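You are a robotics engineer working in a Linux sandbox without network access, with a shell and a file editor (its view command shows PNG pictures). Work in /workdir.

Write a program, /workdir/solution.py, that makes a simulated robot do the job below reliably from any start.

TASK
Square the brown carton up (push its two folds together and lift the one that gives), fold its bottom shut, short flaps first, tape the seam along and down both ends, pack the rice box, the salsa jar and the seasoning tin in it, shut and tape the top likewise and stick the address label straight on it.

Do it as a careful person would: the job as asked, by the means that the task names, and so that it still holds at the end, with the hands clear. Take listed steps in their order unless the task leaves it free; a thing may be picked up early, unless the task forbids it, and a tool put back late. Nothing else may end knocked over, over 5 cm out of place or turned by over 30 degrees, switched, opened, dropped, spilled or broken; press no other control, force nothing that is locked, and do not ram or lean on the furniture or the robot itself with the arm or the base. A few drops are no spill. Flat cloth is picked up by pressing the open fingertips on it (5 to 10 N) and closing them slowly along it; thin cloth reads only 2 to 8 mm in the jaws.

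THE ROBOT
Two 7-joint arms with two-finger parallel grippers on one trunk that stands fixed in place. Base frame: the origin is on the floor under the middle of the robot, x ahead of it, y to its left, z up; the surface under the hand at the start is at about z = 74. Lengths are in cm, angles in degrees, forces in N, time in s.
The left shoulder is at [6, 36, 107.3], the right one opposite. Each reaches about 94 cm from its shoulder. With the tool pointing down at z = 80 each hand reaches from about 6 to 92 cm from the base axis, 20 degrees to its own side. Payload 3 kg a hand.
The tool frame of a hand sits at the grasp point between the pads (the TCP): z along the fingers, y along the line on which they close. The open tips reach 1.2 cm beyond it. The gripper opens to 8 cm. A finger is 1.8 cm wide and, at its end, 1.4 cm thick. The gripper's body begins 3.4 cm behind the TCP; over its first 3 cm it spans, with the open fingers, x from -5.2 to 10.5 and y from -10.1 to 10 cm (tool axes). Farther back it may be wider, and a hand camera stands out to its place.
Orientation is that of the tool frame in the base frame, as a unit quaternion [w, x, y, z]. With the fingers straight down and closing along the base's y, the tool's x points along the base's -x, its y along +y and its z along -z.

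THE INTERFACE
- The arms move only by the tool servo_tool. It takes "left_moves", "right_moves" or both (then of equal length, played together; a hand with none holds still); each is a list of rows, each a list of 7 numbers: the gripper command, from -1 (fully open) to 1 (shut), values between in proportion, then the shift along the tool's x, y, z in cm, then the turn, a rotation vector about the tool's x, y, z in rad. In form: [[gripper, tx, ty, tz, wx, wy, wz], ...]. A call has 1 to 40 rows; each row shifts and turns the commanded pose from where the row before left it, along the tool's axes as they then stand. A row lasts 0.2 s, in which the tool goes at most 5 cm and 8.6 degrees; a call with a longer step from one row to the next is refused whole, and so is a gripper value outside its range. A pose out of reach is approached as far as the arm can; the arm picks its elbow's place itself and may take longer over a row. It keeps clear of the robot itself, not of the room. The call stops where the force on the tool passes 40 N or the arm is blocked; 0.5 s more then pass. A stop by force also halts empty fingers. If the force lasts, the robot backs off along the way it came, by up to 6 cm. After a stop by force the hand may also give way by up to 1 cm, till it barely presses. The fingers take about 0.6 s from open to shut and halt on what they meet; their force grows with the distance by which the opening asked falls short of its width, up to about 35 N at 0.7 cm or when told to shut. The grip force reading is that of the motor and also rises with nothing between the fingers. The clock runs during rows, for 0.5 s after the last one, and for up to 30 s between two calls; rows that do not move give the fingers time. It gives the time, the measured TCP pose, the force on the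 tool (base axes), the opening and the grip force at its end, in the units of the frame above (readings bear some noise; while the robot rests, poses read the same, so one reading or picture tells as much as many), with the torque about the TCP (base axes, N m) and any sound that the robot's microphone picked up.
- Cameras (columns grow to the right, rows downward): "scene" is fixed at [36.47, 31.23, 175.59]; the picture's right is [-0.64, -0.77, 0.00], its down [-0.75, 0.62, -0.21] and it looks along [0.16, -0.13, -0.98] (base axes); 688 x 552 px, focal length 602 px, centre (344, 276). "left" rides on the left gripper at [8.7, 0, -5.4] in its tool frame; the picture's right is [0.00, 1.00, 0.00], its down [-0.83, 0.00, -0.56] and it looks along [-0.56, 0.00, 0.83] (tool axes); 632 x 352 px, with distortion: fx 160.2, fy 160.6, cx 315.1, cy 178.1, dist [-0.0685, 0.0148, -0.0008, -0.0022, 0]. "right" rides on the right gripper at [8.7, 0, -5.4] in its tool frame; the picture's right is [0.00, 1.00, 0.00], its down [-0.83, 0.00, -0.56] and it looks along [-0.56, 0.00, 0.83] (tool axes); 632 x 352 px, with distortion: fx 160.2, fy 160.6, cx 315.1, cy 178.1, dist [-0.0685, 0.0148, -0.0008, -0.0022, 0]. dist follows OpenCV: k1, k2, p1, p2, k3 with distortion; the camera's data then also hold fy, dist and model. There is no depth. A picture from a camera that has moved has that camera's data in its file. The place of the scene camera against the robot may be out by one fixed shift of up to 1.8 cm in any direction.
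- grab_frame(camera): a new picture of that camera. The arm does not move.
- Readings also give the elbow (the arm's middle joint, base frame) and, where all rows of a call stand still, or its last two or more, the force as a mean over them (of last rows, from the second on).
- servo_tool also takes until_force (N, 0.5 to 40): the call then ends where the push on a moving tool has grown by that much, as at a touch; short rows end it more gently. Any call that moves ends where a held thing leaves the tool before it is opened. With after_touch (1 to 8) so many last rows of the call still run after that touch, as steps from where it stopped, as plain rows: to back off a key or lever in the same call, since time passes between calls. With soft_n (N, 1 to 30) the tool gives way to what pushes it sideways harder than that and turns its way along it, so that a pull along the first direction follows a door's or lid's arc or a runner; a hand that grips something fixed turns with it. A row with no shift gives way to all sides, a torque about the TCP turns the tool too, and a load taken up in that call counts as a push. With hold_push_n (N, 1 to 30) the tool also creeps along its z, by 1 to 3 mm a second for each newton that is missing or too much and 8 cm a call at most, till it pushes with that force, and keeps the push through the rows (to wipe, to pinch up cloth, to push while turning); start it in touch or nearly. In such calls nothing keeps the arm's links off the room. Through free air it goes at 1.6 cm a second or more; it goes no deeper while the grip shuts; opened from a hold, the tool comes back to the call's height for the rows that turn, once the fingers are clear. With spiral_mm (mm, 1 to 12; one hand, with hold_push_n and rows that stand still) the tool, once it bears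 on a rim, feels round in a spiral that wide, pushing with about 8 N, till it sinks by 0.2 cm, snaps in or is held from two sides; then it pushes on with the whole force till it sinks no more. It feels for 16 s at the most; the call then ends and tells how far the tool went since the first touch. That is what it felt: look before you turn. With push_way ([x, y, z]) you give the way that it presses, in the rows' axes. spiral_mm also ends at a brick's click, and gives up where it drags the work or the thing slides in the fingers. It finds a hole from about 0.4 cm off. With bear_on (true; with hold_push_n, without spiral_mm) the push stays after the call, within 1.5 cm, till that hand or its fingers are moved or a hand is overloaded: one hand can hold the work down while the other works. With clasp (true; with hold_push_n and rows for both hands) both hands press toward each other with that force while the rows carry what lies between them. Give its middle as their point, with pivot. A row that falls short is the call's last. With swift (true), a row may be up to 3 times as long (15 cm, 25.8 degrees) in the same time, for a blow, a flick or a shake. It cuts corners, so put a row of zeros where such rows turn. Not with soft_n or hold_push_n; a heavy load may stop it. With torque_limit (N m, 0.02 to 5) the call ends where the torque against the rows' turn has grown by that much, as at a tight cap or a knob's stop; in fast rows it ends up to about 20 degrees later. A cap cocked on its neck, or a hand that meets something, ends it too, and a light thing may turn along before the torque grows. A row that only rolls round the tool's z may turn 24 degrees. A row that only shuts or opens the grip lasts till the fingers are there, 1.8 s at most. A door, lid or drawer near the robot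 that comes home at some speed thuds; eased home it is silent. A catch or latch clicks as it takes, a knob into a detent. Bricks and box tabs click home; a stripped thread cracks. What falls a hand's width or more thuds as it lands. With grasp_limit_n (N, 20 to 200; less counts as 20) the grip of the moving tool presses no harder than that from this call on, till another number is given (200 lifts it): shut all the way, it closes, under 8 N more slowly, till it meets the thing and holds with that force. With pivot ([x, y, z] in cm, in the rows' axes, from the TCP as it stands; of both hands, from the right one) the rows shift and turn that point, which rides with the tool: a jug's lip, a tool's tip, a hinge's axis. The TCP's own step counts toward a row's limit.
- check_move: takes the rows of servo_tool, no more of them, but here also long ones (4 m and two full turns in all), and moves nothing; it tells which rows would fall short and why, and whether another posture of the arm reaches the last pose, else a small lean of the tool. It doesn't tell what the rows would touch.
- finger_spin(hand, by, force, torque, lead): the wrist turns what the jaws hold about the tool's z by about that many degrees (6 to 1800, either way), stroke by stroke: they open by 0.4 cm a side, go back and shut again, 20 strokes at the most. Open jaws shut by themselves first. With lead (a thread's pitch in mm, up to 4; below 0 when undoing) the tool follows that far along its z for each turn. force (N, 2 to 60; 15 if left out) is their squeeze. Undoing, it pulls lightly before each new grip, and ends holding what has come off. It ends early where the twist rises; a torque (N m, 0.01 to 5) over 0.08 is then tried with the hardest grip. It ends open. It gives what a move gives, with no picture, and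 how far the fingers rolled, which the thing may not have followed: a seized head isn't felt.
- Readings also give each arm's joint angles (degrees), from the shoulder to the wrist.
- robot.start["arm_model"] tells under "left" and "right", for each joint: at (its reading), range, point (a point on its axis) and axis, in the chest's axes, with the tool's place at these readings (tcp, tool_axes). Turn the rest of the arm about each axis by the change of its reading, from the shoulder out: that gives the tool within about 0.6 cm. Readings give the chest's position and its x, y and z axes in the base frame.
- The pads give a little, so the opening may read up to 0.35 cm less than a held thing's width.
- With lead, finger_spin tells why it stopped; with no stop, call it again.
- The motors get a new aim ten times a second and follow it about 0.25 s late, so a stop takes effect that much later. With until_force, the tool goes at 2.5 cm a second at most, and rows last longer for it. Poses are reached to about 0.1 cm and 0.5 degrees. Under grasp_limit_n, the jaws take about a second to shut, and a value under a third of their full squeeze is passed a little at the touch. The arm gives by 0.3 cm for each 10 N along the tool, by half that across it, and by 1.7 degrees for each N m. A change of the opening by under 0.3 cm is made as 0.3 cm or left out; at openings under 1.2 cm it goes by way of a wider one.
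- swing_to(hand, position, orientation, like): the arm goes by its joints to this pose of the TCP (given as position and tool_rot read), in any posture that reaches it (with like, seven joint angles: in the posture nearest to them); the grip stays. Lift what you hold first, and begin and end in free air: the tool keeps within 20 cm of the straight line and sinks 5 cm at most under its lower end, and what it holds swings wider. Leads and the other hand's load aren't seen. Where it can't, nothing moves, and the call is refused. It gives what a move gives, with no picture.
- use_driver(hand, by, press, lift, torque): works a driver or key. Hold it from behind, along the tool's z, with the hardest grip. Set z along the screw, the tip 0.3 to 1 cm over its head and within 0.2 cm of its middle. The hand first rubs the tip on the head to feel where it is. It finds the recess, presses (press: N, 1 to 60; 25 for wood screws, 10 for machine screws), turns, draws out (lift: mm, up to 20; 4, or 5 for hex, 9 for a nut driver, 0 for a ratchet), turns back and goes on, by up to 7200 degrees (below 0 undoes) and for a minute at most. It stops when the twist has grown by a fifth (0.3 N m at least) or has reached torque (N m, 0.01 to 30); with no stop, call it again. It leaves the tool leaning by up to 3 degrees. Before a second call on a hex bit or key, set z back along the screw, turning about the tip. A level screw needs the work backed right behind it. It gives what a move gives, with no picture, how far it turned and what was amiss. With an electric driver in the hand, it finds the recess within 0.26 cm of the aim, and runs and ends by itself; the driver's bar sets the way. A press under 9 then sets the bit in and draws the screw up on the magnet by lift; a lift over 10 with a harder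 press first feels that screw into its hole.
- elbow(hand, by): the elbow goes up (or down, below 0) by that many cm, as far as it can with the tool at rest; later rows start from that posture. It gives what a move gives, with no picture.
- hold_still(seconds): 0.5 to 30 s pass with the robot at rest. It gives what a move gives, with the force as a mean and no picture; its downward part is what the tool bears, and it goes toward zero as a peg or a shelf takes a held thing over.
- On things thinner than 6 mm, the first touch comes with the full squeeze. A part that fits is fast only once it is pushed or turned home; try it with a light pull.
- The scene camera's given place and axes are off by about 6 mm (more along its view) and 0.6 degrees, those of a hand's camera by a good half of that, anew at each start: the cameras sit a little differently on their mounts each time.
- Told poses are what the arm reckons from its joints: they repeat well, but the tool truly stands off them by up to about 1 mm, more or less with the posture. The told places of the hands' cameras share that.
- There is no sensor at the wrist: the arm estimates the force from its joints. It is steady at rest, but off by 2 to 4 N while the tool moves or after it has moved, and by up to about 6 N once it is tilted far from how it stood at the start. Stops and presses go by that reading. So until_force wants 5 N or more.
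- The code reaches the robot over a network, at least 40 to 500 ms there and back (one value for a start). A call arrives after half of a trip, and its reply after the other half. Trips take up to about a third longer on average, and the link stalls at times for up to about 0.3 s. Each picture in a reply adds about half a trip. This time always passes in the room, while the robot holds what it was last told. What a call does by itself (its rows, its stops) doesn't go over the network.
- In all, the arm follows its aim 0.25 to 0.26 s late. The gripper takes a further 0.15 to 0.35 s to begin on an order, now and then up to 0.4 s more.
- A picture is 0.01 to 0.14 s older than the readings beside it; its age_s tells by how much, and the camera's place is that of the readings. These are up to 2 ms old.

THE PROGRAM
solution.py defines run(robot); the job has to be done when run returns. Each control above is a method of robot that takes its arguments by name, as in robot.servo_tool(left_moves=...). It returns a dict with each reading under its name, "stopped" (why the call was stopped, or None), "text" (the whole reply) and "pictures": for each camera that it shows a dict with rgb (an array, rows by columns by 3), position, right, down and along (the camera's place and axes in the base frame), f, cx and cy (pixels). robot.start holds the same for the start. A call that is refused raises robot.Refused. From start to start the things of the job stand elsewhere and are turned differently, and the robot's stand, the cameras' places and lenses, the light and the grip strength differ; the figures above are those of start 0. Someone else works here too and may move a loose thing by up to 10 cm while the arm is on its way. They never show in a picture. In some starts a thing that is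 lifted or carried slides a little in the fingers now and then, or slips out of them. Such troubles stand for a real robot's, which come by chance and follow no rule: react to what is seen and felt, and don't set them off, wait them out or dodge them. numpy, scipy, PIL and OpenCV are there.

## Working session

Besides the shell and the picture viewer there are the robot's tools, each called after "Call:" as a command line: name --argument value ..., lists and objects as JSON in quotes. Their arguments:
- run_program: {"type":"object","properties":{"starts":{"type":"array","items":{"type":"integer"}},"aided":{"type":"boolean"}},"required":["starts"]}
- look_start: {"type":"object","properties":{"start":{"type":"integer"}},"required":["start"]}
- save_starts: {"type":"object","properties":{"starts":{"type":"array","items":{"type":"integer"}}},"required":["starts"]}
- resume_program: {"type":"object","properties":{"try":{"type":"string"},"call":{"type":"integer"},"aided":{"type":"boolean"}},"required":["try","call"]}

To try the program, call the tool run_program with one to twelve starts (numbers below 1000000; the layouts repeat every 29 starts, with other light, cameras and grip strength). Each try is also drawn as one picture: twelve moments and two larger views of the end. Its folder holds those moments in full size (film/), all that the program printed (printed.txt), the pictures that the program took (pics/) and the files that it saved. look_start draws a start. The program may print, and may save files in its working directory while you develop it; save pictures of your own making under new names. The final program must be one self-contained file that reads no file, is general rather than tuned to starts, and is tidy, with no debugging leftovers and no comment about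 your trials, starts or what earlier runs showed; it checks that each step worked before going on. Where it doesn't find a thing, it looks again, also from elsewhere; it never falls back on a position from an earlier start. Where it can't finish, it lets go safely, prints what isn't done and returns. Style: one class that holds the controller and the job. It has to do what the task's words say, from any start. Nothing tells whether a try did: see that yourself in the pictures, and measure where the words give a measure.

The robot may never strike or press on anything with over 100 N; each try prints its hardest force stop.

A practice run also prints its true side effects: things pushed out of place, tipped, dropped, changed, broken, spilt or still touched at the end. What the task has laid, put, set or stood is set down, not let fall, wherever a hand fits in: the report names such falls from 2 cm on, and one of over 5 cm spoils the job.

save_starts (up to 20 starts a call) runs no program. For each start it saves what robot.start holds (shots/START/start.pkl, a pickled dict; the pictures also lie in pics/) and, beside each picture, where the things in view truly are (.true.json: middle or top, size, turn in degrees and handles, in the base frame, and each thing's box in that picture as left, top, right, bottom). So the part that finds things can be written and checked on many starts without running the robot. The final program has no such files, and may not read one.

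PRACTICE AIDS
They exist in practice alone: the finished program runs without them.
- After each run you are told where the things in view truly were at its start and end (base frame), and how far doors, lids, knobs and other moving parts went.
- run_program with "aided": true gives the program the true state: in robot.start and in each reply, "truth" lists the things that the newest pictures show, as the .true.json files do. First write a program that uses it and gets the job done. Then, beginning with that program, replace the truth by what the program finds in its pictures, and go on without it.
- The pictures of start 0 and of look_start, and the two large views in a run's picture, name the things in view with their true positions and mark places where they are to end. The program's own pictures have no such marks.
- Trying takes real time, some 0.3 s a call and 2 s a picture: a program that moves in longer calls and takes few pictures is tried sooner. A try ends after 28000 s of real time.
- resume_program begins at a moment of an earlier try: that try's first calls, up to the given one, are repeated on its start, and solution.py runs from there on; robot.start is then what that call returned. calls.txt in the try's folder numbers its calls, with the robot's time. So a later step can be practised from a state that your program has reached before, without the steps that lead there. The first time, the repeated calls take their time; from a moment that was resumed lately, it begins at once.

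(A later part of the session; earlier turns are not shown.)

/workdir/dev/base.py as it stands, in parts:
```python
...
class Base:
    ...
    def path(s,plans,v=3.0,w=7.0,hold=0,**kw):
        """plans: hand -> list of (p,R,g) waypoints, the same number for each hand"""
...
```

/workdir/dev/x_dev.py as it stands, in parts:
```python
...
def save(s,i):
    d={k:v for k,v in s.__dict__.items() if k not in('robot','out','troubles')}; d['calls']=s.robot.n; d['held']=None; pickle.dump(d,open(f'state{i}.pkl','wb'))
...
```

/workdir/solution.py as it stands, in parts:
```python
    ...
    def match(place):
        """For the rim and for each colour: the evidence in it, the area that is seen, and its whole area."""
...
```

View /tmp/m1.png

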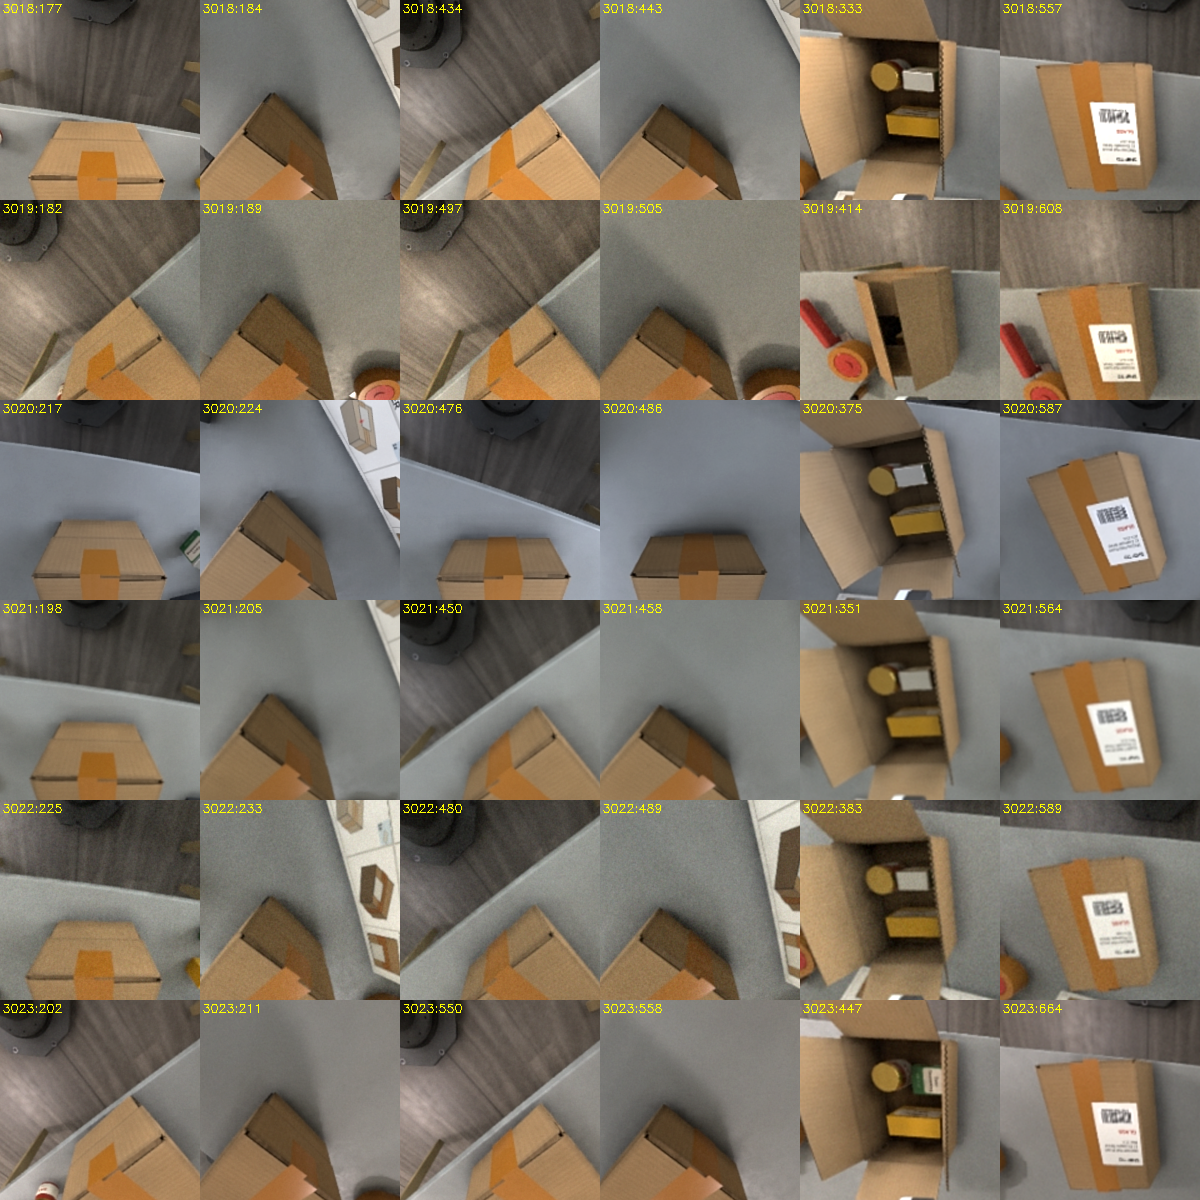

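View /tmp/m2.png

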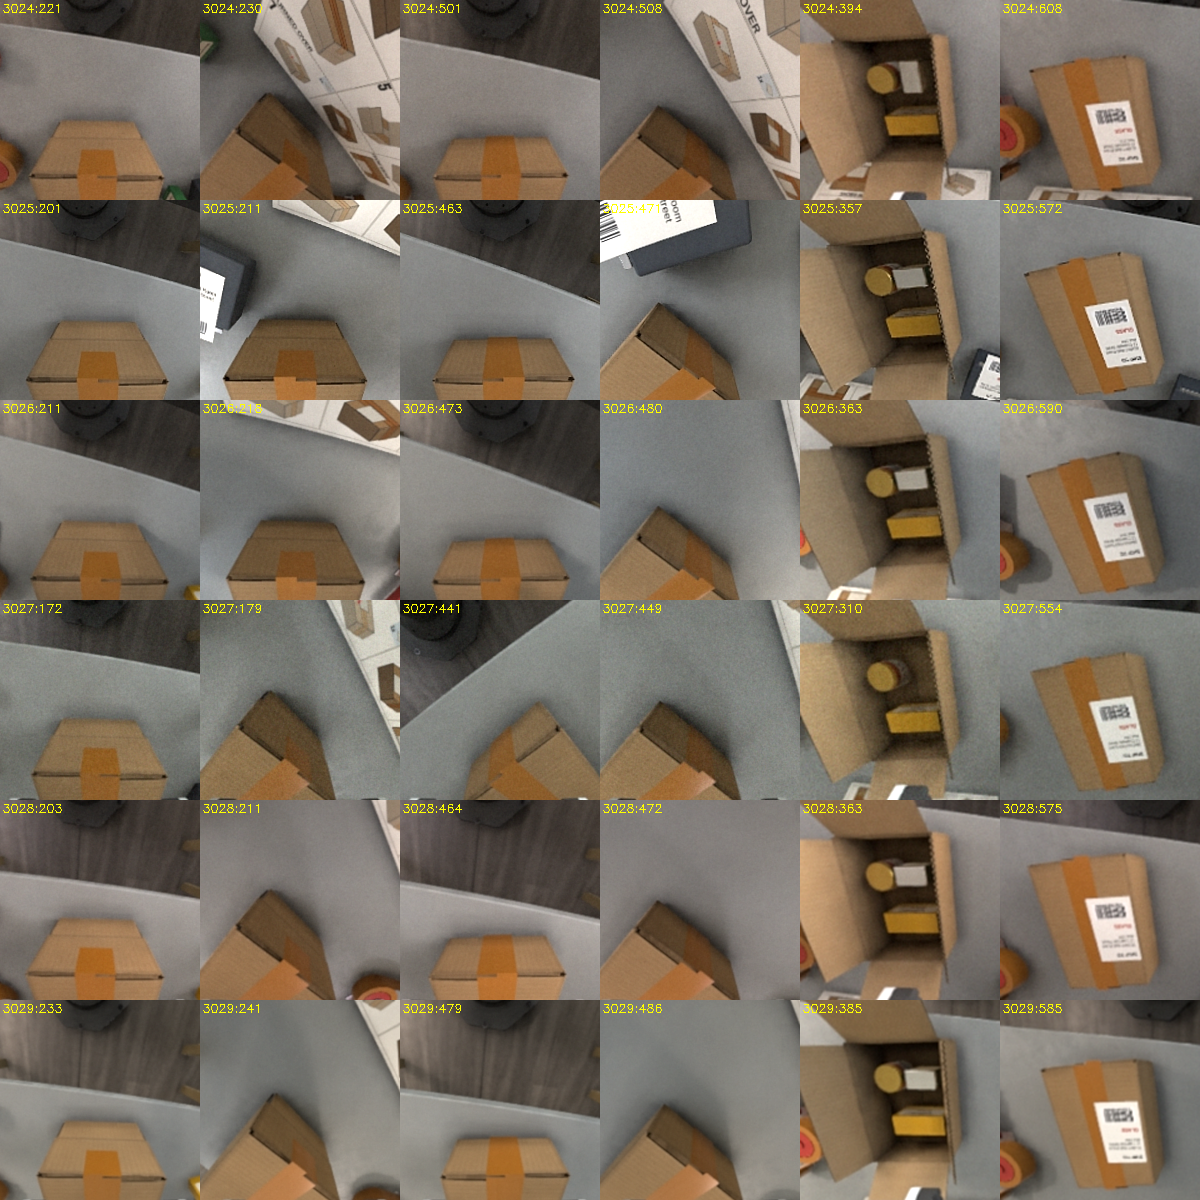

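```bash
cd /workdir; python - <<'E'
from PIL import Image, ImageDraw
import glob,os,re
rows=[]
for s,lo,hi in ((3019,355,400),(3027,305,345),(3023,390,450)):
    fs=[f for f in sorted(glob.glob(f'runs/115_start{s}/pics/*.png')+glob.glob(f'runs/115_start{s}/pics/*.jpg')) if lo<=int(re.match(r'\d+',os.path.basename(f)).group())<=hi and 'scene' not in f]
    print(s,[os.path.basename(f) for f in fs])
    rows.append((s,fs[-4:]))
M=Image.new('RGB',(1600,3*224))
for r,(s,fs) in enumerate(rows):
    for c,f in enumerate(fs):
        im=Image.open(f).convert('RGB').resize((400,223)); ImageDraw.Draw(im).text((2,2),f'{s}:{os.path.basename(f)}',fill='yellow'); M.paste(im,(c*400,r*224))
M.save('/tmp/m3.png')
E
for s in 3018 3019 3020 3021 3022 3023 3024 3025 3026 3027 3028 3029; do echo "== $s"; grep -inE "thud|left the|slip|lost|stopp|overload|40 N" runs/115_start$s/calls.txt | grep -viE "until_force|touch" | cut -c1-220 | head -6; done; head -3 runs/115_start3020/calls.txt | cut -c1-200; cmp solution.py /tmp/solution_115.py && echo same
```

```text
3019 ['360_left.png', '361_right.png', '380_left.png', '381_right.png', '394_left.png', '395_right.png']
3027 ['310_left.png', '311_right.png', '317_left.png', '319_left.png', '338_left.png', '340_right.png']
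3023 ['395_left.png', '396_right.png', '403_left.png', '405_left.png', '416_left.png', '417_right.png', '420_left.png', '421_right.png', '428_left.png', '430_left.png', '447_left.png', '448_right.png']
== 3018
== 3019
== 3020
== 3021
== 3022
== 3023
== 3024
== 3025
== 3026
== 3027
== 3028
== 3029
1 1.6 s servo_tool
2 4.1 s servo_tool
3 4.2 s check_move
same
```

View /tmp/m3.png

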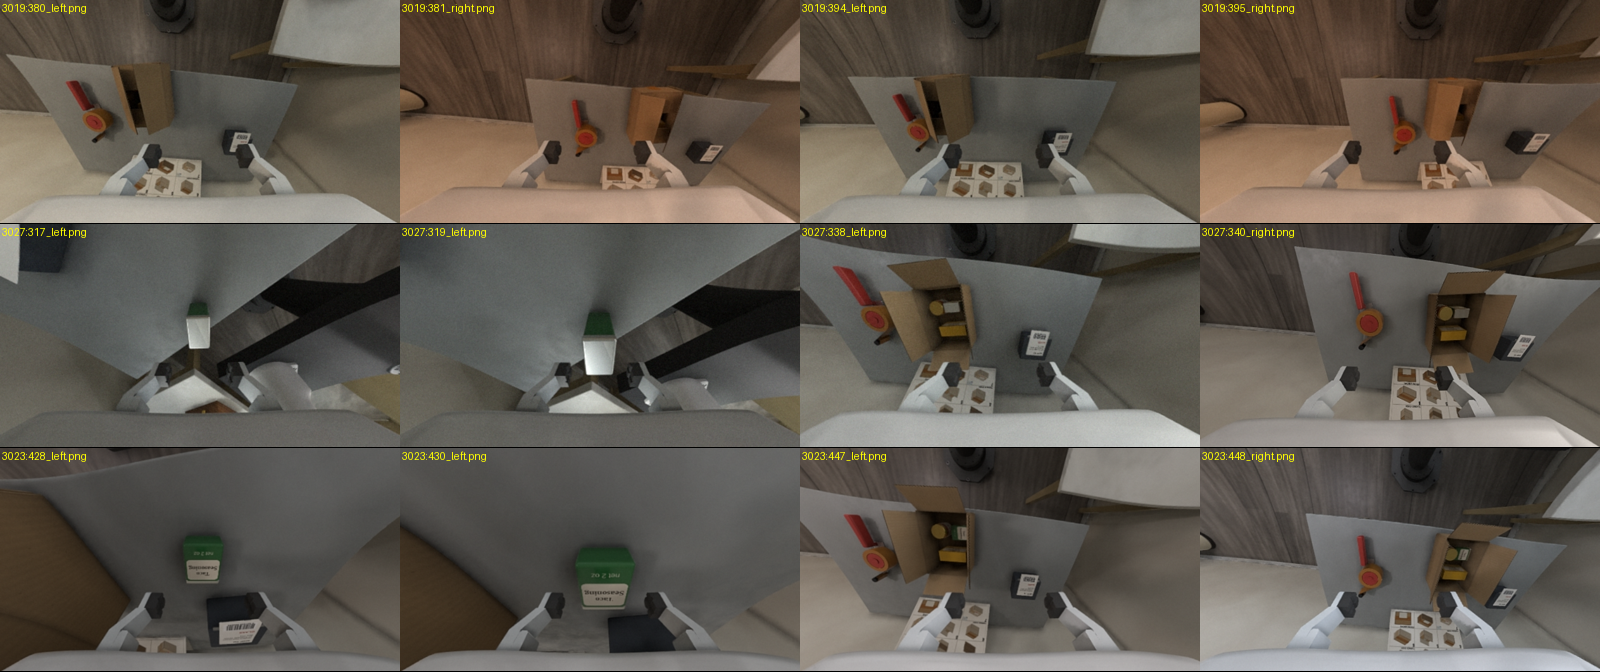

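```bash
cd /workdir; python - <<'E'
from PIL import Image, ImageDraw
import glob,os,re
for s in range(3018,3030):
    fs=sorted(os.path.basename(f) for f in glob.glob(f'runs/115_start{s}/pics/*.png') if 'scene' not in f)
    print(s,' '.join(f.replace('_left.png','L').replace('_right.png','R') for f in fs))
want=[(3019,'360_left'),(3019,'361_right'),(3023,'403_left'),(3023,'405_left'),(3023,'416_left'),(3023,'420_left')]
M=Image.new('RGB',(1896,704))
for i,(s,n) in enumerate(want):
    im=Image.open(f'runs/115_start{s}/pics/{n}.png').convert('RGB'); ImageDraw.Draw(im).text((2,2),f'{s}:{n}',fill='yellow'); M.paste(im,((i%3)*632,(i//3)*352))
M.save('/tmp/m4.png')
E
```

```text
3018 000L 000R 004L 005R 009L 010R 013L 014R 018L 019R 024L 025R 044L 045R 063L 064R 082L 083R 090R 092R 169L 170R 177L 184L 205L 206R 224L 225R 242L 243R 252L 254L 273L 274R 280R 283R 303L 304R 310L 312L 333L 334R 352L 353R 359R 361R 427L 428R 434L 443L 452L 480L 481R 557L 558R
3019 000L 000R 005L 006R 009L 010R 014L 015R 019L 020R 025L 026R 045L 046R 065L 066R 086L 087R 101L 102R 109R 111R 174L 175R 182L 189L 225L 227R 243L 244R 262L 263R 269L 271L 292L 293R 299R 301R 322L 323R 330L 332L 360L 361R 380L 381R 394L 395R 401R 403R 414L 415R 418L 419R 429R 431R 490L 491R 497L 505L 513L 539L 540R 608L 609R
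3020 000L 000R 004L 005R 009L 010R 013L 014R 021R 024R 048L 049R 063L 064R 073L 074R 090L 091R 109L 110R 127L 128R 135R 138R 210L 211R 217L 224L 249L 250R 267L 268R 281L 282R 289L 291L 311L 312R 319R 321R 342L 343R 350L 352L 375L 376R 395L 396R 403R 405R 469L 470R 476L 486L 498L 524L 525R 587L 588R
3021 000L 000R 004L 005R 009L 010R 013L 014R 021L 024L 046L 047R 052L 053R 073L 074R 092L 093R 111L 112R 121R 123R 190L 191R 198L 205L 229L 230R 246L 247R 260L 261R 268L 270L 291L 292R 298R 301R 322L 323R 329L 331L 351L 352R 369L 370R 377R 379R 443L 444R 450L 458L 469L 497L 498R 564L 565R
3022 000L 000R 004L 005R 009L 010R 013L 014R 018L 019R 023L 024R 028L 029R 036R 039R 063L 064R 077L 078R 084L 085R 101L 102R 119L 120R 137L 138R 145R 147R 218L 219R 225L 233L 254L 255R 272L 273R 291L 292R 301L 304L 324L 325R 331R 333R 353L 354R 361L 363L 383L 384R 401L 402R 408R 410R 473L 474R 480L 489L 498L 525L 526R 589L 590R
3023 000L 000R 004L 005R 009L 010R 014L 015R 019L 020R 025L 026R 045L 046R 065L 066R 084L 085R 092R 094R 107L 108R 111L 112R 125R 127R 195L 196R 202L 211L 233L 234R 252L 253R 270L 271R 278L 280L 290L 291R 295L 296R 306L 308L 316L 318L 340L 341R 347R 349R 359L 360R 363L 364R 372R 374R 395L 396R 403L 405L 416L 417R 420L 421R 428L 430L 447L 448R 468L 469R 475R 477R 543L 544R 550L 558L 567L 594L 595R 664L 665R
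3024 000L 000R 004L 005R 009L 010R 013L 014R 021L 024L 052L 053R 065L 066R 078L 079R 095L 096R 114L 115R 131L 132R 140R 142R 214L 215R 221L 230L 252L 253R 270L 271R 287L 288R 294L 296L 329L 330R 340R 342R 363L 364R 371L 373L 394L 395R 413L 414R 421R 423R 493L 494R 501L 508L 517L 544L 545R 608L 609R
3025 000L 000R 004L 005R 009L 010R 013L 014R 022L 024L 047L 048R 055L 056R 073L 074R 092L 093R 111L 112R 120R 122R 194L 195R 201L 211L 233L 234R 250L 251R 265L 266R 273L 275L 297L 298R 305R 307R 328L 329R 335L 337L 357L 358R 377L 378R 384R 386R 456L 457R 463L 471L 479L 506L 507R 572L 573R
3026 000L 000R 005L 006R 010L 011R 015L 016R 024R 026R 050L 051R 058L 059R 076L 077R 097L 098R 118L 119R 126R 128R 203L 204R 211L 218L 238L 239R 255L 256R 270L 271R 277L 279L 302L 303R 309R 311R 332L 333R 341L 343L 363L 364R 382L 383R 390R 392R 462L 463R 473L 480L 489L 515L 516R 590L 591R
3027 000L 000R 004L 005R 009L 010R 014L 015R 019L 020R 027L 028R 046L 047R 065L 066R 085L 086R 095R 098R 164L 165R 172L 179L 205L 206R 223L 224R 238L 239R 247L 249L 256L 258L 278L 279R 287R 289R 310L 311R 317L 319L 338L 340R 357L 358R 364R 366R 433L 434R 441L 449L 459L 486L 487R 554L 555R
3028 000L 000R 005L 006R 009L 010R 014L 015R 022R 025R 049L 050R 063L 064R 069L 070R 089L 090R 107L 108R 124L 125R 131R 133R 196L 197R 203L 211L 234L 235R 252L 253R 267L 268R 275L 278L 299L 300R 310R 312R 333L 334R 341L 343L 363L 364R 382L 383R 389R 391R 457L 458R 464L 472L 480L 509L 510R 575L 576R
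3029 000L 000R 005L 006R 009L 010R 014L 015R 024L 027L 041L 042R 046L 047R 051L 052R 057L 058R 076L 077R 086L 087R 103L 104R 125L 126R 143L 144R 152R 154R 226L 227R 233L 241L 263L 264R 280L 281R 295L 296R 306L 308L 327L 328R 334R 336R 356L 357R 364L 366L 385L 386R 402L 403R 409R 411R 472L 473R 479L 486L 495L 522L 523R 585L 587R
```

View /tmp/m4.png

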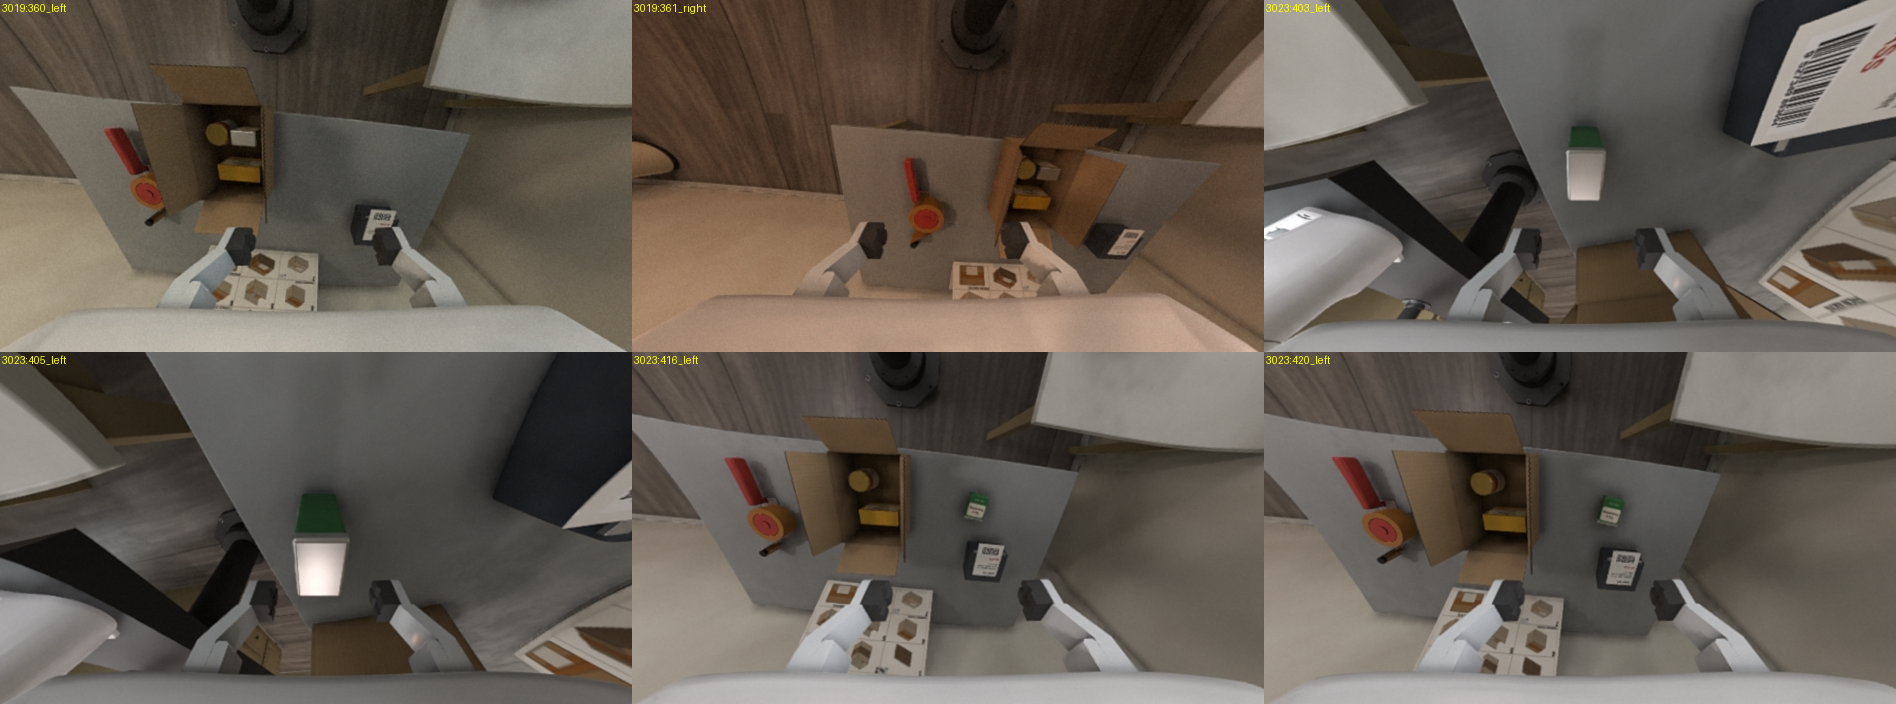

